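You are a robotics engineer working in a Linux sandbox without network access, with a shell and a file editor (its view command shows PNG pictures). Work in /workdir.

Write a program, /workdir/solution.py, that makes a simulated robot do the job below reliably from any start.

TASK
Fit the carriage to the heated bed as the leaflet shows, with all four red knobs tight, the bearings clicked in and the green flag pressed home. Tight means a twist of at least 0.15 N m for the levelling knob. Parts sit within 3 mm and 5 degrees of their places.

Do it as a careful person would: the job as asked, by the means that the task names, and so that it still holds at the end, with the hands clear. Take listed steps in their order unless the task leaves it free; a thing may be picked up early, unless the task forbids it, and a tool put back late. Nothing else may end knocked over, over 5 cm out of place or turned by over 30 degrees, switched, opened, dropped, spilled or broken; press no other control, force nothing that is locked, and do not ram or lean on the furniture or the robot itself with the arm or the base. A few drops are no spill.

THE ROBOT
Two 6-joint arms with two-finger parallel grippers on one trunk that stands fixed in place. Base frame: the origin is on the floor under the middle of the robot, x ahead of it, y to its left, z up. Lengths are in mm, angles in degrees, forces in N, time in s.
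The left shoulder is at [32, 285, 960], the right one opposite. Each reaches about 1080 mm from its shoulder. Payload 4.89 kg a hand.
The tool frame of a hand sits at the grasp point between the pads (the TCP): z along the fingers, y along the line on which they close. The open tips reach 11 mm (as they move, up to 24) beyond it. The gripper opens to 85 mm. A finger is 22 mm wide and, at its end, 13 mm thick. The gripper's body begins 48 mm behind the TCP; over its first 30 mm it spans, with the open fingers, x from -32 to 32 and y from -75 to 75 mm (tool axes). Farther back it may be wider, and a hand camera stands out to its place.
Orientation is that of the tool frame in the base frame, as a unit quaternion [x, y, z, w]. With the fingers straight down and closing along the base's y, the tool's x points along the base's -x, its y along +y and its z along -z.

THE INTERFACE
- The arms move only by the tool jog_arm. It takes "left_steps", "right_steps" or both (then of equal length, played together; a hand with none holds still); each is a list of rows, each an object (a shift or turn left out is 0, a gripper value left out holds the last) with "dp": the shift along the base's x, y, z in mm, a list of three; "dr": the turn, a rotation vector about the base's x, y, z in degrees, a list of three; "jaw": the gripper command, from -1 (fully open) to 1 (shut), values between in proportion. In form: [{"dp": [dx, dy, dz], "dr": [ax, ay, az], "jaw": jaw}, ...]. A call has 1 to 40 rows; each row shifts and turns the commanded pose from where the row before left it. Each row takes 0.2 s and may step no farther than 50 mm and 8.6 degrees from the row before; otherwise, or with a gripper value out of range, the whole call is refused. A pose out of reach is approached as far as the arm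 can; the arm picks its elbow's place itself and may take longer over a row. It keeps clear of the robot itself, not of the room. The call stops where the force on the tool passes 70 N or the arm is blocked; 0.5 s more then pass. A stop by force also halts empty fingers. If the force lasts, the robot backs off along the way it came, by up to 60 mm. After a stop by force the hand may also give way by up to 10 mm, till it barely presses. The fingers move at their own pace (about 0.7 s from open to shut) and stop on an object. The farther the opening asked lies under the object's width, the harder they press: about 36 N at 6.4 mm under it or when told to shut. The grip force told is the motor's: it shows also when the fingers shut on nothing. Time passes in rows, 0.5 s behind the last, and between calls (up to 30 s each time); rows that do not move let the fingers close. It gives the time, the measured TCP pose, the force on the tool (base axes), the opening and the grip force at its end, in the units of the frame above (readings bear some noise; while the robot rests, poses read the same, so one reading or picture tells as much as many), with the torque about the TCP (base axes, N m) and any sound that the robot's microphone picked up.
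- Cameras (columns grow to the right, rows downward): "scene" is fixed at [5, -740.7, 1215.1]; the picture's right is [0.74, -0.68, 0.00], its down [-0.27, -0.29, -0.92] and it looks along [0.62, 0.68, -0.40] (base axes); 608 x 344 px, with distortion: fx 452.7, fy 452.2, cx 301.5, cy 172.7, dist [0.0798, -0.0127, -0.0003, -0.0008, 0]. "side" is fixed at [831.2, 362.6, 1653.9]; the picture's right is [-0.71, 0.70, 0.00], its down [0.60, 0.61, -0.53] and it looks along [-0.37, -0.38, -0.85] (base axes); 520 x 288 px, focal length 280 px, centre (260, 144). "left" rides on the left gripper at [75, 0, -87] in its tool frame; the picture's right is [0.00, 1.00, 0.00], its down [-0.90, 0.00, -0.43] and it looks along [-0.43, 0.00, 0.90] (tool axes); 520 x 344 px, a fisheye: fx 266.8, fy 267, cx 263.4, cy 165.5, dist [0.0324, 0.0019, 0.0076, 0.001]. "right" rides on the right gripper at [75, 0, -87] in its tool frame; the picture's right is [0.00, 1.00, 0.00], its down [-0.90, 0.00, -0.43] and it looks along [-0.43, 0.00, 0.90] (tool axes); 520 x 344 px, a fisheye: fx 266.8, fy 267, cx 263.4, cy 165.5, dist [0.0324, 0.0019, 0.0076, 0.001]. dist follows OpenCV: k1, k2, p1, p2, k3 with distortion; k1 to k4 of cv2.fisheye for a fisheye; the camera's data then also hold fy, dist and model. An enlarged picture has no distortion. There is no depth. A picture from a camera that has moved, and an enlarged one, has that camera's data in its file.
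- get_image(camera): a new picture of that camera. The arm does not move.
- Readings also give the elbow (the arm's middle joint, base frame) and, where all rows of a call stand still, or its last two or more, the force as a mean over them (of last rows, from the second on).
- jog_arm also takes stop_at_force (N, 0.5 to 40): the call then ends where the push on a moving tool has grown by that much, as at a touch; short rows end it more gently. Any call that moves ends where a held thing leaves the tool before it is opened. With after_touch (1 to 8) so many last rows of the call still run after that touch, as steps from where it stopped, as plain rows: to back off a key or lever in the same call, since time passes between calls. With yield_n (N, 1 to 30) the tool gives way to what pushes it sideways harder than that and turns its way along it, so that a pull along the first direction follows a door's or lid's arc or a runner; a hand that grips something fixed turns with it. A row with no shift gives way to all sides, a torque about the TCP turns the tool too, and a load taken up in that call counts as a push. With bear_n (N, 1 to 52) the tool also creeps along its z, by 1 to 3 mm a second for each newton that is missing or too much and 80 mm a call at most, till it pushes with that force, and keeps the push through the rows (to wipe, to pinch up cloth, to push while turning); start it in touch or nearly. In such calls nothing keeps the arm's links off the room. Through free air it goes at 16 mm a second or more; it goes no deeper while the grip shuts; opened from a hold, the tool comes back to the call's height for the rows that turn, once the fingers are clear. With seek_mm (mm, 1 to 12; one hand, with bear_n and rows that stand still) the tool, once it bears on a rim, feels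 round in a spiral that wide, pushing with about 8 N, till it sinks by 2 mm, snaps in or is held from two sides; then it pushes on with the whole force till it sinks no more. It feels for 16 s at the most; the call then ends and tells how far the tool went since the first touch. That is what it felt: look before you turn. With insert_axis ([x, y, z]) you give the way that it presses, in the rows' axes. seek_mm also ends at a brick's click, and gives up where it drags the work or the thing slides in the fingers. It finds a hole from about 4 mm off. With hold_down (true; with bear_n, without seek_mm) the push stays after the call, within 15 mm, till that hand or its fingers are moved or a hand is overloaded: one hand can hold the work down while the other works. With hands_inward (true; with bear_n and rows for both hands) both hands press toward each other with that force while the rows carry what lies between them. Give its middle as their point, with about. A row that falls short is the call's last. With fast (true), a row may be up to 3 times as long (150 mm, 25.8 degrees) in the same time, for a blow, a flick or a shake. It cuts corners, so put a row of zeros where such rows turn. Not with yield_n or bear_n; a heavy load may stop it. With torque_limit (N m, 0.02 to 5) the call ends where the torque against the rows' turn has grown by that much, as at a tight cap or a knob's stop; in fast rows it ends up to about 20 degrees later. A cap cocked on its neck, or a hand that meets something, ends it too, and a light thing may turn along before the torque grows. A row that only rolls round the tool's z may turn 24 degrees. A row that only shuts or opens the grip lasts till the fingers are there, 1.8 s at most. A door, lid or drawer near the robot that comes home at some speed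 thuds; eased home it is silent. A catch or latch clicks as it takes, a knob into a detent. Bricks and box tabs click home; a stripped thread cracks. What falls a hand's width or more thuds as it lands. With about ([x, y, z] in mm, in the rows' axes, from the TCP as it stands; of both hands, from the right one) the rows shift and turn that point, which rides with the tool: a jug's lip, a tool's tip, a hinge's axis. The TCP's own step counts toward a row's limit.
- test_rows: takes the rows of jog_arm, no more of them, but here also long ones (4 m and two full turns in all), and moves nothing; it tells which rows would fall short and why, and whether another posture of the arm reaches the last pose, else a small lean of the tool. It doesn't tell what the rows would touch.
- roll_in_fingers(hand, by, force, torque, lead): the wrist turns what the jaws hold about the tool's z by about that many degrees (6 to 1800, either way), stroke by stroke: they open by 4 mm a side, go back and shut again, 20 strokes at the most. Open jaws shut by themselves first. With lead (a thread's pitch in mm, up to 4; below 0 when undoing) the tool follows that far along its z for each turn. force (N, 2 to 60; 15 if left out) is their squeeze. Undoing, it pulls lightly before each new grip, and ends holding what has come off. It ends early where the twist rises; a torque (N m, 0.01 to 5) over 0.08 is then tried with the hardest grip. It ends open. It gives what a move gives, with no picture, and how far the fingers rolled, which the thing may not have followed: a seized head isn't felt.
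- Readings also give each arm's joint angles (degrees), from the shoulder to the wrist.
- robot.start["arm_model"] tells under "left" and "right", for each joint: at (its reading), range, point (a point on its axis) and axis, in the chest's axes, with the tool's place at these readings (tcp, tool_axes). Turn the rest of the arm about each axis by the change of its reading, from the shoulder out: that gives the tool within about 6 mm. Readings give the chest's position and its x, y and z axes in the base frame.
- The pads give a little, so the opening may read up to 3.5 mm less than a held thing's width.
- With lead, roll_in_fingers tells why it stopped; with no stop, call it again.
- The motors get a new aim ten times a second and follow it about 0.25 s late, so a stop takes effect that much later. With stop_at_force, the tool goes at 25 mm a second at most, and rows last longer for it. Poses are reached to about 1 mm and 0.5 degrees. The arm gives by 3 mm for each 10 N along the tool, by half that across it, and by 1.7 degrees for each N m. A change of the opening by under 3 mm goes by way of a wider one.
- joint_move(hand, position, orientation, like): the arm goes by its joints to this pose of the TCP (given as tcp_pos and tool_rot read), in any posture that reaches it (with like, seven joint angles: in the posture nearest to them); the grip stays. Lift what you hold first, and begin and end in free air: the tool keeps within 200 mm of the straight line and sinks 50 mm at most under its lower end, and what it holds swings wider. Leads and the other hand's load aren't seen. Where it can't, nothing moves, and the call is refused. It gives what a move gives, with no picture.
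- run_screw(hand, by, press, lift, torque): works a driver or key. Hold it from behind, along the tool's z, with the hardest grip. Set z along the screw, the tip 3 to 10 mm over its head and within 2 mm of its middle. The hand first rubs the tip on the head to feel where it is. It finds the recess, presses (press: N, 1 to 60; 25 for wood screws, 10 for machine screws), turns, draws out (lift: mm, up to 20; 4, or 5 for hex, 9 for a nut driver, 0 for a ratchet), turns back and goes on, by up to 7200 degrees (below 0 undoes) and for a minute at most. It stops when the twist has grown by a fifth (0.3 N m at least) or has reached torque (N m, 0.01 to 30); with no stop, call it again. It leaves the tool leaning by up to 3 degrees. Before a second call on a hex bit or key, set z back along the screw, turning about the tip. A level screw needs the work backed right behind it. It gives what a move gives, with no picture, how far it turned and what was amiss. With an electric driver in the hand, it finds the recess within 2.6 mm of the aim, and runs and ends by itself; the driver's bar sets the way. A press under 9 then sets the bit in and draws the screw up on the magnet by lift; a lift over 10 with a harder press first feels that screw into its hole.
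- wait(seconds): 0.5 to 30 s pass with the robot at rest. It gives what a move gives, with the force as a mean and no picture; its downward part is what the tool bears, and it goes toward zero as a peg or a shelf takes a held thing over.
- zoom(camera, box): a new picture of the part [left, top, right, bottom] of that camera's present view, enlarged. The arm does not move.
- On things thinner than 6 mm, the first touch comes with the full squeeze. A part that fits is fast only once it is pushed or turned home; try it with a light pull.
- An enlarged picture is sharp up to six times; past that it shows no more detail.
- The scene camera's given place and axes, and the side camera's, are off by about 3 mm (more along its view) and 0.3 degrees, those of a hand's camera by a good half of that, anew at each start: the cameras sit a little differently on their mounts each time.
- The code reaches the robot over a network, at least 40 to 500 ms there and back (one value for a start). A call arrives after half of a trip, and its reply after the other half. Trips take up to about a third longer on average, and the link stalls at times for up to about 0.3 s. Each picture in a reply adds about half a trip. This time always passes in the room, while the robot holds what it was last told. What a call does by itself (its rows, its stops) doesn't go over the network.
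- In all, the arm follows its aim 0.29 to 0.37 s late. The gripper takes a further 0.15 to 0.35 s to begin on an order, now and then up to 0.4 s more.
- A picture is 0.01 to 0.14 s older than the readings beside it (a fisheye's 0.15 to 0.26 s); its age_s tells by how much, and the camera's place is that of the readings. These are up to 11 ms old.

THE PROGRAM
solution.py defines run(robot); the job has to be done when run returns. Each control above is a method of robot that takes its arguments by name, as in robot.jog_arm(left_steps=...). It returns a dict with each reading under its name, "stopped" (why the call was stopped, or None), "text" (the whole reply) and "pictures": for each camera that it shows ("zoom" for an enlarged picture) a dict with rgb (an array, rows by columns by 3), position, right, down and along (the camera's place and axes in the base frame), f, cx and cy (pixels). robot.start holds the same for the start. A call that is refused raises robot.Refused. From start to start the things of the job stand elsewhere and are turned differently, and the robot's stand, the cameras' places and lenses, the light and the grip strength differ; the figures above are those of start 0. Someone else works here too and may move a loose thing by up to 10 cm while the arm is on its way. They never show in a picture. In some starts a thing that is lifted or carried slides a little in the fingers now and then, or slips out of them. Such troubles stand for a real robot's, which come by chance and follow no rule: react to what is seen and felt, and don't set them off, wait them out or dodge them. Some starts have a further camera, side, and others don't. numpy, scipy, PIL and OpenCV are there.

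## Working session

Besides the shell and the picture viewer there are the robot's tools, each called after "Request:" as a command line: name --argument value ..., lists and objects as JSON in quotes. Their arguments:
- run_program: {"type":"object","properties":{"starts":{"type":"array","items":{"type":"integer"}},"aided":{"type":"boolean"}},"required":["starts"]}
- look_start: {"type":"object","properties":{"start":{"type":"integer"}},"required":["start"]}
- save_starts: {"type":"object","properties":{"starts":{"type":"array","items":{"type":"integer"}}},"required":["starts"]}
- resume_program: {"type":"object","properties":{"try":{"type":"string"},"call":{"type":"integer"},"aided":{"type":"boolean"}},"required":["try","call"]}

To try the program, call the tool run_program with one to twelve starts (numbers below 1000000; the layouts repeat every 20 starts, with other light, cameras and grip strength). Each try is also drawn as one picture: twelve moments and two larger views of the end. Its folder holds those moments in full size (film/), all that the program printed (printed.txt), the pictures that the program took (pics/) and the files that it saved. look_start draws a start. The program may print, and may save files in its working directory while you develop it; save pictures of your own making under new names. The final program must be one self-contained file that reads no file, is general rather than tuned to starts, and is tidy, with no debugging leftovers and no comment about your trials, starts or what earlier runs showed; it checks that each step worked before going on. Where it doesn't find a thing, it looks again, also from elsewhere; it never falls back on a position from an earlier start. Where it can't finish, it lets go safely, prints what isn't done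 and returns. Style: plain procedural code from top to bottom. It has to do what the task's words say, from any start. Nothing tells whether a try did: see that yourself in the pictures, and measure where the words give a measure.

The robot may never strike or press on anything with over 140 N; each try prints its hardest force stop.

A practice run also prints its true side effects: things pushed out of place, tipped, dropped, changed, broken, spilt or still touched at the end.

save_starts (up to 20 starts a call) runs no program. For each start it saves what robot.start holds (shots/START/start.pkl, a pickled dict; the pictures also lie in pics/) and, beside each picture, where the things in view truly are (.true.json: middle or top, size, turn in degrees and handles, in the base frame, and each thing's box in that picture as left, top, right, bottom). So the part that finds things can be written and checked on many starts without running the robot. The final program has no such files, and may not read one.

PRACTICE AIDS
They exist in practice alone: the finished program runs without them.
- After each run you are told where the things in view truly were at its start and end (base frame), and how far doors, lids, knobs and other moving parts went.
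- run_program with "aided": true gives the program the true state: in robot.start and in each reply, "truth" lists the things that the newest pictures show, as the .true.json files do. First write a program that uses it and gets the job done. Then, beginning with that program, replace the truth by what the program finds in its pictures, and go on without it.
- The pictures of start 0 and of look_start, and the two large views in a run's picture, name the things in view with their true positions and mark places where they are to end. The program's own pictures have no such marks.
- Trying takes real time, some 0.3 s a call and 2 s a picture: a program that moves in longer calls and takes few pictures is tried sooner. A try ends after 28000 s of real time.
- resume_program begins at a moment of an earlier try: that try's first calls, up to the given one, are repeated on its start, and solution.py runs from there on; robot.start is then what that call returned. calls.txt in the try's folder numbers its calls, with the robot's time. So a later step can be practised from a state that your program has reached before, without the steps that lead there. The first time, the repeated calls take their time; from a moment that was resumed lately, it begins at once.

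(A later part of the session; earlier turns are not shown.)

```bash
cd /workdir; cat dev/p3_robot.py dev/p4_find.py
```

```text
# ---------------------------------------------------------------- the robot

HANDS = ("left", "right")
FINGERS_DOWN = frame(turn=(0, 180, 0))
CAMERA_AT = np.array([75.0, 0, -87])
CAMERA_TILT = 25.5

now = {}      # the newest readings
aim = {}      # the commanded pose of each hand
mount = {}    # the correction of each hand camera's place
lens = {}     # each hand camera's own data
arm = {}      # each arm's model
offset = {}   # the correction of each arm's readings, so that both see the bed at the same place
things = []   # what stands in its place or has been fitted: kind and pose
parts = []    # the loose parts that were seen: kind, pose and score
misses = []   # the kinds and places of parts that a closer look did not confirm
sounds = []   # what was heard


def note(reply):
    now.update({key: value for key, value in reply.items() if key != "pictures"})
    sounds.extend(line for line in reply["text"].splitlines() if line.startswith("heard"))
    return reply


def tool(hand):
    return offset[hand] @ frame(now[hand + "_tcp_pos"], np.degrees(Rotation.from_quat(now[hand + "_tool_rot"]).as_rotvec()))


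def opening(hand):
    return now[hand + "_grip_width"]


def tip_length(width):
    """How far the fingertips reach beyond the TCP at this opening."""
    return float(np.interp(width, (0, 21, 32, 42, 53, 64, 75, 85), (24.2, 24, 23.3, 22.2, 20.3, 17.7, 14.5, 11)))


def fingers(width):
    tip = tip_length(width)
    return joined(*[box((-11, 11), (a * width / 2, a * (width / 2 + 13)), (tip - 60, tip)) for a in SIGNS],
                  box((-32, 32), (-75, 75), (-78, -48)))


def shoulder(hand):
    return np.add(now["chest position"], arm[hand]["point"][0])


def azimuth(hand, point):
    """The heading of the arm's plane when its wrist stands over the point."""
    reach = (point - shoulder(hand))[:2]
    aside = math.degrees(math.asin(min(1, 134 / norm(reach))))
    return heading(reach) + (aside if hand == "left" else -aside)


def tool_yaw(pose):
    level = frame(turn=lean_of(pose))[:3, :3].T @ pose[:3, :3]
    return heading(-level[:, 0])


def lean_of(pose):
    """The turn that tips a tool pointing straight down to the direction of this one."""
    x, y, z = pose[:3, 2]
    return np.array([y, -x, 0]) * math.degrees(math.atan2(math.hypot(x, y), -z)) / max(math.hypot(x, y), 1e-9)


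def pointing(at, yaw, lean=(0, 0, 0)):
    return frame(at, lean) @ upright(0, 0, 0, yaw) @ FINGERS_DOWN


def wrist_turn(hand, pose):
    return wrap(tool_yaw(pose) - azimuth(hand, place(pose, (0, 0, -242))))


def wrist_joints(hand, pose):
    """The level direction in which the arm points, and the middles of its first two wrist joints."""
    wrist = place(pose, (0, 0, -242))
    outward, across = upright(0, 0, 0, azimuth(hand, wrist))[:3, :2].T
    link = np.cross(across, pose[:3, 2])
    second = wrist + 100 * link / norm(link)
    return outward, np.array([second + (127 if hand == "left" else -127) * across, second])


def stretch(hand, pose):
    """How far the elbow has to span, from the shoulder to the wrist, for this tool pose."""
    outward, joints = wrist_joints(hand, pose)
    span = joints[0] - shoulder(hand)
    return math.copysign(math.hypot(span @ outward, span[2]), span @ outward)


def body_gap(hand, pose):
    """How near the hand and its wrist come to the robot's platform, to their own shoulder and to the parked arm."""
    joints, own, side = wrist_joints(hand, pose)[1], shoulder(hand), 1 if hand == "left" else -1
    points = np.vstack([joints, place(pose, [(0, 0, -242), (0, 0, -170), (0, 45, -70), (0, -45, -70), (75, 0, -100), (0, 0, -10)])])
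    other = own * (1, -1, 1)
    parked = other + (120, 69 * side, 0)
    gaps = [np.maximum(points[:, 0] - 154, points[:, 2] - 796)]
    for start, link, radius in ((own, np.array([0, 0, -200]), 80), (own, 1.09 * (joints[1] - joints[0]), 78),
                                (other, parked - other, 87), (parked, np.array([-94, 161 * side, 384]), 78)):
        along = np.clip((points - start) @ link / (link @ link), 0, 1)
        gaps.append(norm(points - start - np.outer(along, link), axis=1) - radius)
    return (np.min(gaps, 0) - (82, 54, 49, 45, 42, 42, 26, 41)).min()


def reach_left(hand, pose):
    """How far the pose is from the limits of the arm; below 0 beyond them."""
    span = stretch(hand, pose)
    return min(810 - span, span - 120, 164 - abs(wrist_turn(hand, pose)), body_gap(hand, pose) - 8)


def poses_between(hand, start, end, pace):
    """The poses of a straight move, pace mm apart at most, that turns the wrist the way that its range allows."""
    yaw = tool_yaw(start)
    by = wrap(tool_yaw(end) - yaw)
    by += 360 * round((wrist_turn(hand, end) - wrist_turn(hand, start) - by) / 360)
    leans = lean_of(start), lean_of(end)
    count = max(1, math.ceil(norm(end[:3, 3] - start[:3, 3]) / pace), math.ceil(math.hypot(by, norm(leans[1] - leans[0])) / 7.5))
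    return [pointing(start[:3, 3] + s * (end[:3, 3] - start[:3, 3]), yaw + s * by, leans[0] + s * (leans[1] - leans[0]))
            for s in np.linspace(0, 1, count + 1)]


def jog(robot, hand, rows, **options):
    """Play the rows. Returns why they were stopped, if they were."""
    for first in range(0, len(rows), 40):
        reply = note(robot.jog_arm(**{hand + "_steps": rows[first:first + 40]}, **options))
        if reply["stopped"]:
            aim[hand] = tool(hand)
            return reply["stopped"]
    return None


def move(robot, hand, *poses, pace=45.0, **options):
    """Go straight from pose to pose and come to rest. Returns why the move was stopped, if it was."""
    rows = []
    for pose in poses:
        path = poses_between(hand, aim[hand], pose, pace)
        rows += [{"dp": (b[:3, 3] - a[:3, 3]).tolist(), "dr": turn_between(a, b).tolist()} for a, b in zip(path, path[1:])] + [{}]
        aim[hand] = pose
    return jog(robot, hand, rows + [{}], **options)


def set_opening(robot, hand, width):
    jog(robot, hand, [{"jaw": float(np.clip(1 - width / 42.5, -1, 1))}, {}, {}])


def settle(robot, hand, goal, within=0.35):
    """The arm lands a little off each time: correct it till it stands at the goal."""
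    for _ in range(7):
        off, turned = goal[:3, 3] - tool(hand)[:3, 3], turn_between(tool(hand), goal)
        if norm(off[:2]) < within and abs(off[2]) < 3 * within and norm(turned) < 0.7 * within:
            break
        move(robot, hand, nudged(aim[hand], 0.7 * np.r_[off, turned], np.eye(3)))


def take_picture(robot, hand, point, half):
    """An enlarged picture that shows at least half mm on each side of the point."""
    x, y, z = place(inv(tool(hand) @ frame(CAMERA_AT, (0, -CAMERA_TILT, 0)) @ frame(turn=(0, 0, 90))), point)
    own = lens[hand]
    off_axis = math.atan2(math.hypot(x, y), z)
    size = max(30.0, own["f"] * math.atan2(half, norm((x, y, z))))
    middle = np.array([own["cx"], own["cy"]]) + own["f"] * off_axis * np.array([x, y]) / max(1e-6, math.hypot(x, y))
    limit = np.array(own["rgb"].shape[1::-1])
    middle = middle.clip(20, limit - 20)
    corners = np.r_[(middle - size).clip(0), np.minimum(middle + size, limit)]
    zoom = note(robot.zoom(camera=hand, box=[int(c) for c in corners]))["pictures"]["zoom"]
    pose = frame(zoom["position"])
    pose[:3, :3] = Rotation.from_matrix(np.c_[zoom["right"], zoom["down"], zoom["along"]]).as_matrix()
    rgb = np.asarray(zoom["rgb"], np.float32)
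    return {"rgb": rgb, "tone": np.log(cv2.GaussianBlur(rgb, (0, 0), 1.0) + 25), "maps": {},
            "pose": offset[hand] @ pose @ mount[hand], "f": zoom["f"], "centre": np.array([zoom["cx"], zoom["cy"]]),
            "hand": (fingers(opening(hand)), tool(hand))}


def viewing(point, distance, yaw, lean=(0, 0, 0), above_axis=10.0):
    """A tool pose from which the hand camera sees the point, so many degrees above its axis."""
    pose = pointing((0, 0, 0), yaw, lean)
    a = math.radians(CAMERA_TILT - above_axis)
    return shifted(pose, point - place(pose, CAMERA_AT + distance * np.array([-math.sin(a), 0, math.cos(a)])))


def fit_camera(hand, bed, pictures):
    """Fit the bed and the hand camera's place on its mount together. Returns the bed and the share of edges found."""
    give = np.array([5, 5, 10, 0.15, 0.15, 3, 1.5, 1.5, 3, 0.13, 0.13, 0.13])
    drawn = np.zeros(12)
    seen_at = [search(SHAPES["bed"], [bed], [picture], (10, 10, 0), 1.0, picture["pose"][:3, :3])[0][1] for picture in pictures]
    seen_at = [fit(SHAPES["bed"], pose, [picture], (5, 5, 10, 0.01, 0.01, 2), reaches=(0.8, 0.6, 0.4))[0]
               for pose, picture in zip(seen_at, pictures)]
    for reach, width in ((0.5, 10), (0.8, 0.4), (0.5, 0.25), (0.4, 0.2)):
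        found, total = [], 0
        for pose, picture in zip(seen_at, pictures):
            edges = seen_edges(SHAPES["bed"], pose, picture)
            if len(edges):
                unit = max(4.0, pixels_per_mm(picture, place(pose, edges[:, :3].mean(0))))
                pixels, normals, good = match_edges(picture, pose, edges, reach * unit)
                found.append((picture, edges[good, :3], pixels[good], normals[good] / unit))
                total += len(edges)

        def errors(step):
            moved, tweak = nudged(bed, step[:6], np.eye(3)), frame(step[6:9], step[9:])
            return np.concatenate([((project({**p, "pose": p["pose"] @ tweak}, place(moved, points)) - pixels) * normals).sum(1)
                                   for p, points, pixels, normals in found])

        step = robust_step(errors, give, drawn, width)
        share = (abs(errors(step)) < 0.3).sum() / total
        bed, drawn, tweak = nudged(bed, step[:6], np.eye(3)), drawn + step, frame(step[6:9], step[9:])
        mount[hand], seen_at = mount[hand] @ tweak, [bed] * len(pictures)
        for picture in pictures:
            picture["pose"] = picture["pose"] @ tweak
    return bed, share


# ---------------------------------------------------------------- finding things in a picture

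HUES = {"red": (-12, 13), "orange": (14, 33), "yellow": (34, 62), "green": (80, 140), "blue": (195, 235)}
STANDING, LYING, ON_EDGE = frame(), frame(turn=(0, 90, 0)), frame(turn=(90, 0, 0))

ROUND = ("knob", "long spacer", "short spacer", "bearing")
ON_BENCH = (2, 2, 0.01, 0.01, 0.01, 5)

# colour, the share of its picture in that colour, the spread of its spot, and the ways it rests with their turning periods
LOOKS = {
    "carriage": ("orange", 0.1, 30, [(STANDING, 360)]),
    "knob": ("red", 0.8, 10, [(STANDING, 360 / 14)]),
    "strain relief": ("orange", 0.8, 9, [(STANDING, 360)]),
    "long spacer": ("yellow", 0.7, 5, [(STANDING, 1), (LYING, 180)]),
    "flag": ("green", 0.8, 6, [(STANDING, 180), (LYING, 360), (ON_EDGE, 360)]),
    "short spacer": ("grey", 0.9, 5, [(STANDING, 1), (LYING, 180)]),
    "bearing": ("grey", 0.9, 6, [(LYING, 180)]),
}


def colour_mask(picture, colour):
    if colour not in picture["maps"]:
        hue, strength, brightness = cv2.split(cv2.cvtColor(cv2.GaussianBlur(picture["rgb"], (0, 0), 1), cv2.COLOR_RGB2HSV))
        vivid = (strength > 0.45) & (brightness > 35)
        low, high = HUES.get(colour, (0, 0))
        picture["maps"][colour] = ~vivid if colour == "grey" else vivid & ((hue - low) % 360 < high - low)
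    return picture["maps"][colour]


def spots(picture, colour, spread, level):
    """The points of the level where the colour gathers; grey things show by differing from what surrounds them."""
    scale = picture["f"] / (picture["pose"][2, 3] - level)
    mask = colour_mask(picture, colour)
    if colour == "grey":
        grey = picture["rgb"].mean(2).astype(np.uint8)
        around = cv2.medianBlur(grey, min(255, 2 * int(20 * scale) + 1)) + 10.0
        mask = (cv2.erode(mask.astype(np.uint8), np.ones((2 * int(5 * scale) + 1,) * 2)) > 0) & (abs(np.log((grey + 10.0) / around)) > 0.18)
    shrink = spread * scale / 3
    heat = cv2.GaussianBlur(cv2.resize(mask.astype(np.float32), None, fx=1 / shrink, fy=1 / shrink, interpolation=cv2.INTER_AREA), (0, 0), 3)
    peaks = (heat >= cv2.dilate(heat, np.ones((13, 13)))) & (heat > (0.3 if spread < 20 else 0.15))
    middles = cv2.connectedComponentsWithStats(peaks.astype(np.uint8))[3][1:]
    return on_level(picture, (middles + 0.5) * shrink - 0.5, level)


def colour_share(picture, kind, pose):
    """How well the part's outline agrees with where the picture shows its colour, from 0 to 1."""
    colour, share = LOOKS[kind][:2]
    pixels = project(picture, place(pose, SHAPES[kind]["edges"][:, :3]))
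    low, high = pixels.min(0), pixels.max(0)
    steps = np.linspace(-0.15, 1.15, 32)
    pixels = low + (high - low) * np.stack(np.meshgrid(steps, steps), -1).reshape(-1, 2)
    pixels = pixels[in_view(picture, pixels)]
    eye, beyond = picture["pose"][:3, 3], on_level(picture, pixels, pose[2, 3] - 50)
    free = ~hidden(beyond, eye, *picture["hand"])
    inside = hidden(beyond, eye, SHAPES[kind], pose)[free]
    coloured = colour_mask(picture, colour)[tuple(pixels[free, ::-1].astype(int).T)]
    spilt = 0 if colour == "grey" else (coloured & ~inside).sum()
    return min(1.0, (coloured & inside).sum() / max(1, inside.sum() + spilt) / share)


def middle_of(kind, pose):
    return place(pose, SHAPES[kind]["bounds"].mean(0))


def radius_of(kind):
    return norm(SHAPES[kind]["edges"][:, :3] - middle_of(kind, STANDING), axis=1).max()


def at_rest(kind, way, point, yaw=0.0):
    """The pose of the part when it rests this way on the point."""
    foot = place(way, SHAPES[kind]["edges"][:, :3])[:, 2].min()
    return upright(*point, yaw) @ shifted(way, -np.r_[middle_of(kind, way)[:2], foot])


def pattern_share(picture, kind, pose):
    """How well a grey part's shading agrees, from 0 to 1: stripes along a bearing, a plain ring round a spacer's hole."""
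    towards = place(inv(pose), picture["pose"][:3, 3])
    if kind == "bearing":
        angles = math.radians(heading(towards)) + np.arcsin(np.linspace(-0.9, 0.9, 13))
        points = np.array([[(7.5 * math.cos(a), 7.5 * math.sin(a), z) for a in angles] for z in np.linspace(-15, 15, 7)])
        tones = sample(picture["tone"], project(picture, place(pose, points))).mean(2)
        across, along = abs(np.diff(tones.mean(0))).sum(), tones.std(0).mean()
        return float(np.clip((across - 3 * along - 0.3) / 0.8, 0, 1))
    if kind == "short spacer" and abs(towards[2]) > 0.7 * norm(towards):
        points = np.array([ring(0, 0, math.copysign(7, towards[2]), radius)[:, :3] for radius in (1, 5.4)])
        hole, face = sample(picture["tone"], project(picture, place(pose, points))).mean(2)
        return float(np.clip((face.mean() - hole.mean()) / 0.4, 0, 1) * np.clip(1.5 - face.std() / 0.08, 0, 1))
    return 0.5 if kind == "short spacer" else 1.0


def likeness(picture, kind, pose):
    return colour_share(picture, kind, pose) * pattern_share(picture, kind, pose)


def agreement(pictures, kind, pose, give):
    """Fit the part to the pictures. Returns how well it agrees with them, from 0 to 1, and its pose."""
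    pose, share = fit(SHAPES[kind], pose, pictures, give, reaches=(1.2, 0.7, 0.4))
    if len(pictures) > 1:
        share = np.mean([fit(SHAPES[kind], pose, [picture], (0.3, 0.3, 0.01, 0.01, 0.01, 0.01), reaches=(0.6, 0.4))[1] for picture in pictures])
    shown = in_view(pictures[0], project(pictures[0], place(pose, SHAPES[kind]["edges"][:, :3]))).mean()
    return share * shown * np.mean([likeness(picture, kind, pose) for picture in pictures]), pose


def resting_matches(picture, kind, point, reach, grain):
    """For each way that the part may rest near the point, its best matches as (score, pose) pairs."""
    for way, period in LOOKS[kind][3]:
        pose = at_rest(kind, way, point)
        step = math.degrees(2 * grain / norm(place(pose, SHAPES[kind]["edges"][:, :3])[:, :2] - point[:2], axis=1).max())
        poses = [at_rest(kind, way, point, yaw) for yaw in np.linspace(0, period, math.ceil(period / step), endpoint=False)]
        matches = search(SHAPES[kind], poses, [picture], (reach, reach, 0), grain)[:4]
        yield way, max(((score * likeness(picture, kind, pose), pose) for score, pose in matches), key=first)


def top_of(kind, pose):
    return place(pose, SHAPES[kind]["edges"][:, :3])[:, 2].max()


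def raised_match(pictures, kind, resting):
    """The best match of a part that may lie on something or lean on it; resting is how it looks in the first picture."""
    middle, eye = middle_of(kind, resting), pictures[0]["pose"][:3, 3]
    axes = [resting[:3, k] for k in range(2 if kind in ROUND else 3) if abs(resting[2, k]) < 0.5]
    turns = [min(11.0, 300 / radius_of(kind)) * k * axis for axis in axes for k in (-2, -1, 1, 2)]
    poses = [frame(middle + (eye - middle) * lift / (eye[2] - middle[2]), turn) @ shifted(resting, -middle)
             for lift in (0, 3, 6, 9, 13, 18, 23, 28, 33) for turn in [(0, 0, 0), *turns]]
    starts = search(SHAPES[kind], poses, pictures, (3, 3, 0), 1.0)[:4]
    return max((agreement(pictures, kind, pose, (2, 2, 3, 5, 5, 5)) for _, pose in starts), key=first)
```

```bash
cd /workdir; cat dev/p5_move.py dev/p6_grasp.py
```

```text
# ---------------------------------------------------------------- moving among the things

COUNTS = {"carriage": 1, "knob": 4, "strain relief": 1, "long spacer": 3, "flag": 1, "short spacer": 1, "bearing": 3}


def known(kind):
    return [thing for thing in things if thing["kind"] == kind]


def likely(kind):
    """The most likely loose parts of this kind, as many as are still to be fitted."""
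    return sorted((part for part in parts if part["kind"] == kind), key=lambda part: -part["score"])[:COUNTS[kind] - len(known(kind))]


def obstacles(but=None):
    return [(SHAPES[thing["kind"]], thing["pose"]) for thing in sum(map(likely, COUNTS), things) if thing is not but]


@functools.cache
def hand_balls(width):
    """Balls (x, y, z, radius) in the tool frame that stand for the hand at this opening."""
    tip = tip_length(width)
    balls = [(x, a * (width / 2 + y), tip - back, 0) for a in SIGNS
             for back, half, thick in ((0, 11, 13), (9, 11, 13), (18, 11, 15), (27, 13, 20), (36, 13, 25), (48, 19, 30))
             for x in np.linspace(-half, half, 7) for y in np.linspace(0, thick, 4)]
    balls += [(x, y, z, 8) for x in (-32, 0, 32) for y in np.linspace(-67, 67, 7) for z in (-56, -75)]
    return np.array(balls + [(0, 0, z, 50) for z in (-120, -160, -200)] + [(75, 0, -100, 35), (0, 0, -242, 70)])


def clearance(hand, pose, width, others, load=None):
    """How near the hand, its wrist and its load come to the others, up to 25 mm. A gap over a level top counts fourfold."""
    balls = hand_balls(round(width))
    points = [place(pose, balls[:, :3]), wrist_joints(hand, pose)[1]]
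    if load:
        points.append(place(pose @ load["held"], SHAPES[load["kind"]]["edges"][::3, :3]))
    points = np.vstack(points)
    radii = np.r_[balls[:, 3], 65, 65, np.zeros(len(points) - len(balls) - 2)]
    least = 25.0
    for shape, other in others:
        local = (points - other[:3, 3]) @ other[:3, :3]
        near = np.maximum(shape["bounds"][0] - local, local - shape["bounds"][1]).max(1) - radii < least
        if near.any():
            planes = shape["solids"].transpose(1, 0, 2)
            weights = np.where(planes[..., :3] @ other[2, :3] > 0.95, 4, 1)[..., None]
            gaps = (planes[..., :3] @ local[near].T - planes[..., 3:] - radii[near]) * weights
            least = min(least, gaps.max(0).min())
    return least


def travel(robot, hand, goal, load=None):
    """Go up, across and down to the goal, as low as the things allow. Returns why the move was stopped, if it was."""
    start = aim[hand] = tool(hand)
    others = obstacles() + [(SHAPES["bench"], shifted(bench["pose"], (0, 0, 25))) for bench in known("bench")]
    best = (math.inf, [])
    for rise, detour in itertools.product((0, 15, 30, 50, 80, 120, 170, 230, 290, 360), (0, 150)):
        way = [shifted(pose, (0, 0, max(0, min(start[2, 3], goal[2, 3]) + rise - pose[2, 3]))) for pose in (start, goal)]
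        if detour:
            path = poses_between(hand, *way, 20)
            way.insert(1, shifted(path[len(path) // 2], (detour * np.sign(550 - path[len(path) // 2][0, 3]), 0, 0)))
        poses = [pose for a, b in zip(way, way[1:]) for pose in poses_between(hand, a, b, 20)]
        tight = sum(max(0, 12 - clearance(hand, shifted(pose, (0, 0, -5)), opening(hand), others, load)) for pose in poses)
        best = min(best, (tight + 0.1 * sum(max(0, -5 - reach_left(hand, pose)) for pose in poses), way), key=first)
        if best[0] == 0:
            break
    return move(robot, hand, *best[1], goal)


def rest_pose(hand):
    return pointing((330, 620 if hand == "left" else -620, 1090), 0)


def use(robot, hand):
    """Take the other hand out of this one's way."""
    for other in HANDS:
        if other != hand and norm(aim[other][:3, 3] - rest_pose(other)[:3, 3]) > 20:
            travel(robot, other, rest_pose(other))


def usable(hand, pose):
    return reach_left(hand, pose) > 0 and clearance(hand, shifted(pose, (0, 0, -15)), opening(hand), obstacles()) > 20


def look_down(robot, hands, point, height, half, yaws=(0, 90, -90, 180), slants=(0,)):
    """Take pictures of the point, at these slants from straight above, with the first of the hands that gets there."""
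    for tip, hand, yaw in itertools.product((0, 8, -8, 16, -16, 24, 32, 40), hands, yaws):
        lean, across = upright(0, 0, 0, yaw)[:3, 1], upright(0, 0, 0, azimuth(hand, point))[:3, 1]
        poses = [viewing(point, height / math.cos(math.radians(tip)), yaw, (12 - 0.5 * slant) * lean - tip * across, 13.5 - 0.5 * slant)
                 for slant in slants]
        if all(usable(hand, pose) for pose in poses):
            use(robot, hand)
            pictures = [take_picture(robot, hand, point, half) for pose in poses if not travel(robot, hand, pose)]
            if len(pictures) == len(poses):
                return pictures
    return []


# ---------------------------------------------------------------- the survey

BENCH_GUESS = 740.0


def bed_yaws():
    return [heading(known("bed")[0]["pose"][:3, 1]) + turn for turn in (0, 90, -90, 180)]


def hands_for(point):
    return HANDS if point[1] > -100 else HANDS[::-1]


def bed_in(picture):
    """The bed's pose, from two opposite blue corner blocks and the orange outline; None if it isn't there."""
    eye, poses = picture["pose"][:3, 3], []
    for a, b in itertools.combinations(spots(picture, "blue", 10, BENCH_GUESS), 2):
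        ratio = 287 / norm(a - b)
        if 0.85 < ratio < 1.15:
            middle = eye + ratio * ((a + b) / 2 - eye) - (0, 0, 6)
            orange = cv2.blur(colour_mask(picture, "orange").astype(np.float32), (9, 9))
            marked = outline((-92, -46), (64, 97), 6, 2)[None, :, :3]
            pose = max((upright(*middle, heading(b - a) + 45 + 90 * k) for k in range(4)),
                       key=lambda pose: sample(orange, project(picture, place(pose, marked))).mean())
            poses += [pose @ upright(0, 0, 0, turn) for turn in (-1.5, 0, 1.5)]
    if poses:
        pose = search(SHAPES["bed"], poses, [picture], (9, 9, 18), 1.5, picture["pose"][:3, :3])[0][1]
        pose, share = fit(SHAPES["bed"], pose, [picture], (5, 5, 10, 0.01, 0.01, 3), reaches=(1.0, 0.6, 0.4))
        if share > 0.6:
            return pose
    return None


def find_bed(robot):
    for x, y in ((500, 50), (500, -150), (550, 300), (350, 0), (700, 0)):
        point = np.array([x, y, BENCH_GUESS])
        for bed in map(bed_in, look_down(robot, hands_for(point), point, 500, 330)):
            if bed is not None:
                things.extend({"kind": kind, "pose": bed} for kind in ("bench", "next workplace", "bed"))
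                return True
    return False


def find_fixtures(robot):
    """The leaflet and the bearing rest stand behind the bed; the hands have to keep clear of them."""
    bed = known("bed")[0]["pose"]
    for x in (0, -200, 200):
        missing = [kind for kind in ("leaflet", "rest") if not known(kind)]
        point = place(bed, (x, 230, 0))
        pictures = missing and look_down(robot, hands_for(point), point, 520, 340, bed_yaws())
        for picture, kind in itertools.product(pictures, missing):
            y, radii = (260, (200, 90, 0)) if kind == "leaflet" else (180, (200, 70, 0))
            poses = [bed @ upright(x - 50 * (kind == "rest"), y, 0, yaw) for yaw in np.arange(-21, 22, 1.5)]
            pose = search(SHAPES[kind], poses, [picture], radii, 4, bed[:3, :3])[0][1]
            pose = search(SHAPES[kind], [pose @ upright(0, 0, 0, yaw) for yaw in (-1, -0.5, 0, 0.5, 1)], [picture], (12, 5, 0), 1.3, bed[:3, :3])[0][1]
            pose, share = fit(SHAPES[kind], pose, [picture], ON_BENCH, reaches=(0.6, 0.4))
            if share > 0.5:
                things.append({"kind": kind, "pose": pose})


def calibrate(robot, hand):
    """Look at the bed from several sides, to learn where it is for this hand and how the camera sits on its mount."""
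    bed = known("bed")[0]["pose"]
    middle, corner = place(bed, (0, 0, 6)), place(bed, (-69, 80, 6))
    yaw = azimuth(hand, middle)
    across = upright(0, 0, 0, yaw)[:3, 1]
    use(robot, hand)
    pictures = []
    for point, distance, turn, tip, above_axis, half in ((middle, 300, 0, -10, 15, 125), (middle, 300, 80, 0, 15, 125),
                                                         (corner, 190, 80, 0, 0, 42), (corner, 190, -80, 0, 0, 42),
                                                         (corner, 190, 0, 0, 0, 42), (corner, 210, 0, 25, 5, 42)):
        pose = viewing(point, distance, yaw + turn, -tip * across, above_axis)
        if usable(hand, pose) and not travel(robot, hand, pose):
            pictures.append(take_picture(robot, hand, point, half))
    if len(pictures) < 3:
        return None
    bed, share = fit_camera(hand, bed, pictures)
    return bed if share > 0.8 else None


def take_stock(picture):
    """Replace what is known of the loose parts in this picture by what it shows."""
    bed, eye = known("bed")[0]["pose"], picture["pose"][:3, 3]
    parts[:] = [part for part in parts
                if not in_view(picture, project(picture, place(part["pose"], SHAPES[part["kind"]]["edges"][:, :3])), 20).all()]
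    for kind in (kind for kind in COUNTS if len(known(kind)) < COUNTS[kind]):
        colour, _, spread, _ = LOOKS[kind]
        points = spots(picture, colour, spread, bed[2, 3] + 8)
        points = points[(abs(place(inv(bed), points)[:, :2] - (-40, 170)) < (440, 350)).all(1)]
        for shape, pose in [picture["hand"]] + [(SHAPES[thing["kind"]], thing["pose"]) for thing in known("leaflet") + known(kind)]:
            points = points[~hidden(points, eye, shape, pose)]
        for point in points:
            reach = 20 if kind in ("bearing", "carriage") else 8
            matches = resting_matches(picture, kind, (*point[:2], bed[2, 3]), reach, max(1.5, radius_of(kind) / 35))
            score, pose = max((match for _, match in matches), key=first)
            if score > 0.12:
                share, pose = agreement([picture], kind, pose, ON_BENCH)
                score *= share / max(0.01, likeness(picture, kind, pose))
            else:
                continue
            score *= 0.4 ** sum(miss == kind and norm(at - middle_of(kind, pose)[:2]) < 12 for miss, at in misses)
            rivals = [part for part in parts
                      if part["kind"] == kind and norm(middle_of(kind, part["pose"]) - middle_of(kind, pose)) < max(14, 0.6 * radius_of(kind))]
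            if score > max([0.08] + [part["score"] for part in rivals]):
                forget(*rivals)
                parts.append({"kind": kind, "pose": pose, "score": score})


def forget(*gone):
    parts[:] = [part for part in parts if not any(part is other for other in gone)]


def look_at(robot, point, height=400):
    for picture in look_down(robot, hands_for(point), point, height, 0.44 * height, bed_yaws()):
        take_stock(picture)


def bench_points(shift=0):
    return [place(known("bed")[0]["pose"], (x + shift, y + shift, 0))
            for x, y in ((-270, -30), (-270, 220), (0, 220), (0, -30), (270, -30), (270, 220))]


def look_for(robot, kind, near):
    """Look the bench over, beginning near the point, till a part of this kind is known."""
    for shift, height in ((0, 400), (50, 330), (-50, 360)):
        for point in sorted(bench_points(shift), key=lambda point: norm(point - near)):
            if any(part["score"] > (0.1 if shift else 0.22) for part in likely(kind)):
                return
            look_at(robot, point, height)


def locate(part, pictures):
    """Measure a part in a picture from aside and one from above. False if it isn't there."""
    kind, level = part["kind"], known("bench")[0]["pose"][2, 3]
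    point = on_level(pictures[0], project(pictures[0], middle_of(kind, part["pose"])), level + 8)
    best = 0.3
    for way, (_, resting) in resting_matches(pictures[0], kind, (*point[:2], level), 16, max(1.0, radius_of(kind) / 50)):
        share, pose = agreement(pictures, kind, resting, ON_BENCH)
        raised = raised_match(pictures, kind, resting)
        if raised[0] > share + 0.08 and top_of(kind, raised[1]) - top_of(kind, resting) > 2.5:
            share, pose = raised
        if share > best:
            best = share
            part.update(pose=pose, way=way)
    return best > 0.3


def free_spot(part):
    """The nearest point of the bench with room all round for the part and the fingers."""
    bed, room = known("bed")[0]["pose"], radius_of(part["kind"]) + 32
    points = [place(bed, (x, y, 0)) for x in range(-320, 301, 20) for y in range(-110, 171, 20)]
    for point in sorted(points, key=lambda point: norm(point - part["pose"][:3, 3])):
        probes = point + np.vstack([ring(0, 0, 2, radius, 24)[:, :3] for radius in np.arange(0, room, 8.0)])
        if not any(hidden(probes, point + (0, 0, 2000), *other).any() for other in obstacles(part)):
            return point
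    return np.r_[middle_of(part["kind"], part["pose"])[:2], bed[2, 3]]


# ---------------------------------------------------------------- grasping

# the point between the pads, how far below it the fingertips reach (deepest and least), and the width along each closing axis
GRIPS = {
    "strain relief": ((12, 6, 12), (3.2, 1), {1: 14}),
    "short spacer": ((0, 0, 0), (4.5, -1), {1: 16}),
    "long spacer": ((0, 0, 0), (6, -1), {1: 16}),
    "carriage": ((0, 0, 15), (6, 2), {0: 36}),
    "knob": ((0, 0, 0), (3.2, 0), {1: 40}),
    "bearing": ((0, 0, 0), (4.8, 2.5), {1: 15}),
    "flag": ((0, 0, 16), (5, 1), {0: 10, 1: 18}),
}


def unspun(kind, held):
    """How a round part is turned about its own axis doesn't matter: turn it square to the fingers."""
    if kind not in ROUND:
        return held
    return held @ upright(0, 0, 0, heading(held[1 if abs(held[1, 2]) < 0.7 else 0, :2]) - 90)


def like_seats(kind, seat):
    """The seat in all the turns that the part's symmetry allows."""
    if kind in ROUND:
        return [seat @ upright(0, 0, 0, spin) @ frame(turn=(flip, 0, 0)) for spin in range(0, 360, 15) for flip in (0, 180)]
    return [seat, seat @ upright(0, 0, 0, 180)] if kind == "flag" else [seat]


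def grasp_poses(part):
    """The ways to take hold of the part, as (cost, tool pose, width) triples."""
    kind, pose = part["kind"], part["pose"]
    point, depths, widths = GRIPS[kind]
    closings = [(sign * pose[:3, axis], width) for axis, width in widths.items() for sign in SIGNS]
    asides = (0, 4, -4)
    if kind in ROUND:
        level, spins = pose @ upright(0, 0, 0, heading(pose[2, :2])), range(0, 360, 15)
        if abs(pose[2, 2]) < 0.85:
            spins, depths, asides = (0, 180, 8, -8, 172, 188), (max(4.8, depths[0] - 0.5), 2.5), (0, 4, -4, 11, -11)
            closings = [(sign * pose[:3, 2], np.ptp(SHAPES[kind]["edges"][:, 2])) for sign in SIGNS]
        else:
            closings = []
        closings += [((level @ upright(0, 0, 0, spin))[:3, 1], widths[1]) for spin in spins]
    for closing, width in (item for item in closings if abs(item[0][2]) < 0.55):
        across = np.cross(closing, (0, 0, -1)) / math.hypot(*closing[:2])
        square = frame(place(pose, point))
        square[:3, :3] = np.c_[across, closing, np.cross(across, closing)]
        for pitch, rank, aside in itertools.product((0, 10, -10, 20, -20, 32, -32, 45, -45), range(3), asides):
            a = math.radians(pitch)
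            bite = (np.interp(rank, (0, 2), depths) - 11 * abs(math.sin(a)) + aside * math.sin(a)) / math.cos(a)
            if bite > -4:
                grasp = square @ frame(turn=(0, pitch, 0)) @ frame((aside, 0, bite - tip_length(width)))
                yield 1.5 * rank + 0.6 * abs(aside) + 0.05 * abs(pitch) + 0.1 * norm(lean_of(grasp)), grasp, width


def reach_cost(hand, pose):
    left = min(reach_left(hand, shifted(pose, (0, 0, rise))) for rise in (0, 50))
    return abs(wrist_turn(hand, pose)) / 150 + max(0, 40 - left) / 25 if left > 0 else math.inf


def crowding(hand, pose, width, others):
    gap = clearance(hand, pose, width, others)
    return math.inf if gap < 0.8 else 0.7 * max(0, 6 - gap) + 0.05 * (25 - gap)


def plan_release(hand, kind, held, width, seats, others):
    """The best of the like seats for a part held this way, as a (cost, seat) pair."""
    back, best = inv(unspun(kind, held)), (math.inf, None)
    for cost, seat in sorted(((0.1 * norm(lean_of(seat @ back)), seat) for seat in seats), key=first):
        if cost > min(6.2, best[0]):
            break
        cost += reach_cost(hand, seat @ back)
        if cost < best[0]:
            best = min(best, (cost + crowding(hand, seat @ back, width + 6, others), seat), key=first)
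    return best


def plan_grasp(part, seat):
    """The best grasp that also lets the part be set on the seat; None if there is none."""
    kind, others, own = part["kind"], obstacles(part), [(SHAPES[part["kind"]], part["pose"])]
    seats, best, releases = like_seats(kind, seat), {"cost": 24.0}, {}
    for (cost, pose, width), hand in itertools.product(sorted(grasp_poses(part), key=first), HANDS):
        if cost + 3 > best["cost"]:
            break
        cost += reach_cost(hand, pose) + norm(aim[hand][:3, 3] - pose[:3, 3]) / 400
        held = inv(pose) @ part["pose"]
        key = (hand, (unspun(kind, held).round(1) + 0.0).tobytes())
        if cost + releases.get(key, 0) >= best["cost"]:
            continue
        extra, spare = min(((0.3 * (11 - spare) + crowding(hand, pose, width + spare, others), spare) for spare in (11, 6)), key=first)
        if cost + extra < best["cost"] and clearance(hand, pose, width + spare, own) > 0.8:
            if key not in releases:
                releases[key] = plan_release(hand, kind, held, width, seats, others)[0]
            if cost + extra + releases[key] < best["cost"]:
                best = {"cost": cost + extra + releases[key], "kind": kind, "hand": hand, "pose": pose, "width": width, "open": width + spare}
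    return best if "hand" in best else None


def holds(load):
    return abs(opening(load["hand"]) - load["width"] + 0.7) < 2.6


def picture_of(robot, hand, kind, pose):
    return take_picture(robot, hand, middle_of(kind, pose), radius_of(kind) + 10)


def between_fingers(picture, load):
    """Where the picture shows the part in the tool's frame, also if it has slid; None if it isn't there."""
    kind, at = load["kind"], picture["hand"][1]
    shape, axes, pose = SHAPES[kind], at[:3, :3], at @ load["held"]
    steady = search(shape, [pose], [picture], (3, 2, 0), 0.5, axes)[0][1]
    steady, share = fit(shape, steady, [picture], (2, 2, 0.15, 0.5, 1, 1.5), axes, reaches=(1.0, 0.6, 0.4, 0.4))
    slant = min(4.0, 120 / radius_of(kind))
    pivot = at @ frame((0, 0, tip_length(load["width"]) - 6))
    poses = [pivot @ frame(turn=(0, slant * k, 0)) @ inv(pivot) @ pose for k in range(-5, 6)]
    slid = max((fit(shape, start, [picture], (2, 1, 2, 1, 4, 1.5), axes, reaches=(1.0, 0.6, 0.4, 0.4))
                for _, start in search(shape, poses, [picture], (7, 1, 7), 1.0, axes)[:3]), key=lambda item: item[1])
    far = norm(slid[0][:3, 3] - steady[:3, 3]) > 3.5 or norm(turn_between(slid[0], steady)) > 3
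    pose, share = slid if slid[1] > share + (0.1 if far else 0.25) else (steady, share)
    return inv(at) @ pose if share * colour_share(picture, kind, pose) > 0.45 else None


def pick_up(robot, part, load):
    """Go down round the part, looking at it on the way, and lift it. False if it isn't in the hand then."""
    kind, hand, pose = part["kind"], load["hand"], part["pose"]
    use(robot, hand)
    set_opening(robot, hand, load["open"])
    if travel(robot, hand, shifted(load["pose"], (0, 0, 48))):
        return False
    forget(part)
    for height, pace in ((8, 5), (0, 2.5)):
        picture = picture_of(robot, hand, kind, pose)
        pose = search(SHAPES[kind], [pose], [picture], (4, 4, 0), 0.6)[0][1]
        pose, share = fit(SHAPES[kind], pose, [picture], ON_BENCH, reaches=(0.8, 0.5, 0.4))
        if share * colour_share(picture, kind, pose) < 0.35:
            break
        moved = middle_of(kind, pose) - middle_of(kind, part["pose"])
        goal = shifted(load["pose"], moved + (0, 0, height))
        off = goal[:3, 3] - tool(hand)[:3, 3]
        move(robot, hand, shifted(aim[hand], off * (1, 1, 0)), shifted(aim[hand], off), pace=pace, stop_at_force=5)
        if tool(hand)[2, 3] - goal[2, 3] > 2.2:
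            break
    else:
        load.update(held=inv(tool(hand)) @ shifted(part["pose"], moved), home=tool(hand))
        load["held"][1, 3] -= place(load["held"], GRIPS[kind][0])[1]
        set_opening(robot, hand, 0)
        if holds(load):
            if not move(robot, hand, shifted(aim[hand], (0, 0, 12)), pace=3):
                move(robot, hand, shifted(aim[hand], (0, 0, 30)), pace=10)
            return holds(load)
        set_opening(robot, hand, load["open"])
    move(robot, hand, shifted(aim[hand], (0, 0, 48)), pace=10)
    return False


def push_down(robot, hand, goal, force):
    """Go down till the hand presses with this force. Returns how far above the goal it stands."""
    move(robot, hand, shifted(aim[hand], (0, 0, goal[2, 3] - tool(hand)[2, 3] - 4 - 0.35 * force)), pace=1.5, stop_at_force=force)
    return tool(hand)[2, 3] - goal[2, 3]


def let_go(robot, load):
    """Ease the push off first, so that the arm doesn't spring back while the fingers open."""
    hand = load["hand"]
    jog(robot, hand, [{}, {}])
    for _ in range(5):
        push = now[hand + "_mean force"][2]
        if push < 2:
            break
        move(robot, hand, shifted(aim[hand], (0, 0, 0.25 * (push - 1))), pace=1.5)
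    set_opening(robot, hand, load["width"] + 6)
    move(robot, hand, shifted(aim[hand], (0, 0, 20)), pace=5)
    move(robot, hand, shifted(aim[hand], (0, 0, 30)), pace=15)


def bench_seats(part):
    """Poses for the part on a free spot of the bench, the way up that it is fitted first."""
    spot, yaw = free_spot(part), heading(part["pose"][:3, 1]) - 60
    return [at_rest(part["kind"], way, spot, yaw) for way in (LOOKS[part["kind"]][3][0][0], part["way"])]


def set_down(robot, load, seats):
    """Set the load down on the first of the seats that the hand gets to, or else where it was taken."""
    kind, hand, goal = load["kind"], load["hand"], load["home"]
    for seat in seats[::-1]:
        seat = plan_release(hand, kind, load["held"], load["width"], like_seats(kind, seat), obstacles())[1]
        goal = goal if seat is None else seat @ inv(unspun(kind, load["held"]))
    if not travel(robot, hand, shifted(goal, (0, 0, 20)), load):
        push_down(robot, hand, goal, 4)
    let_go(robot, load)
```

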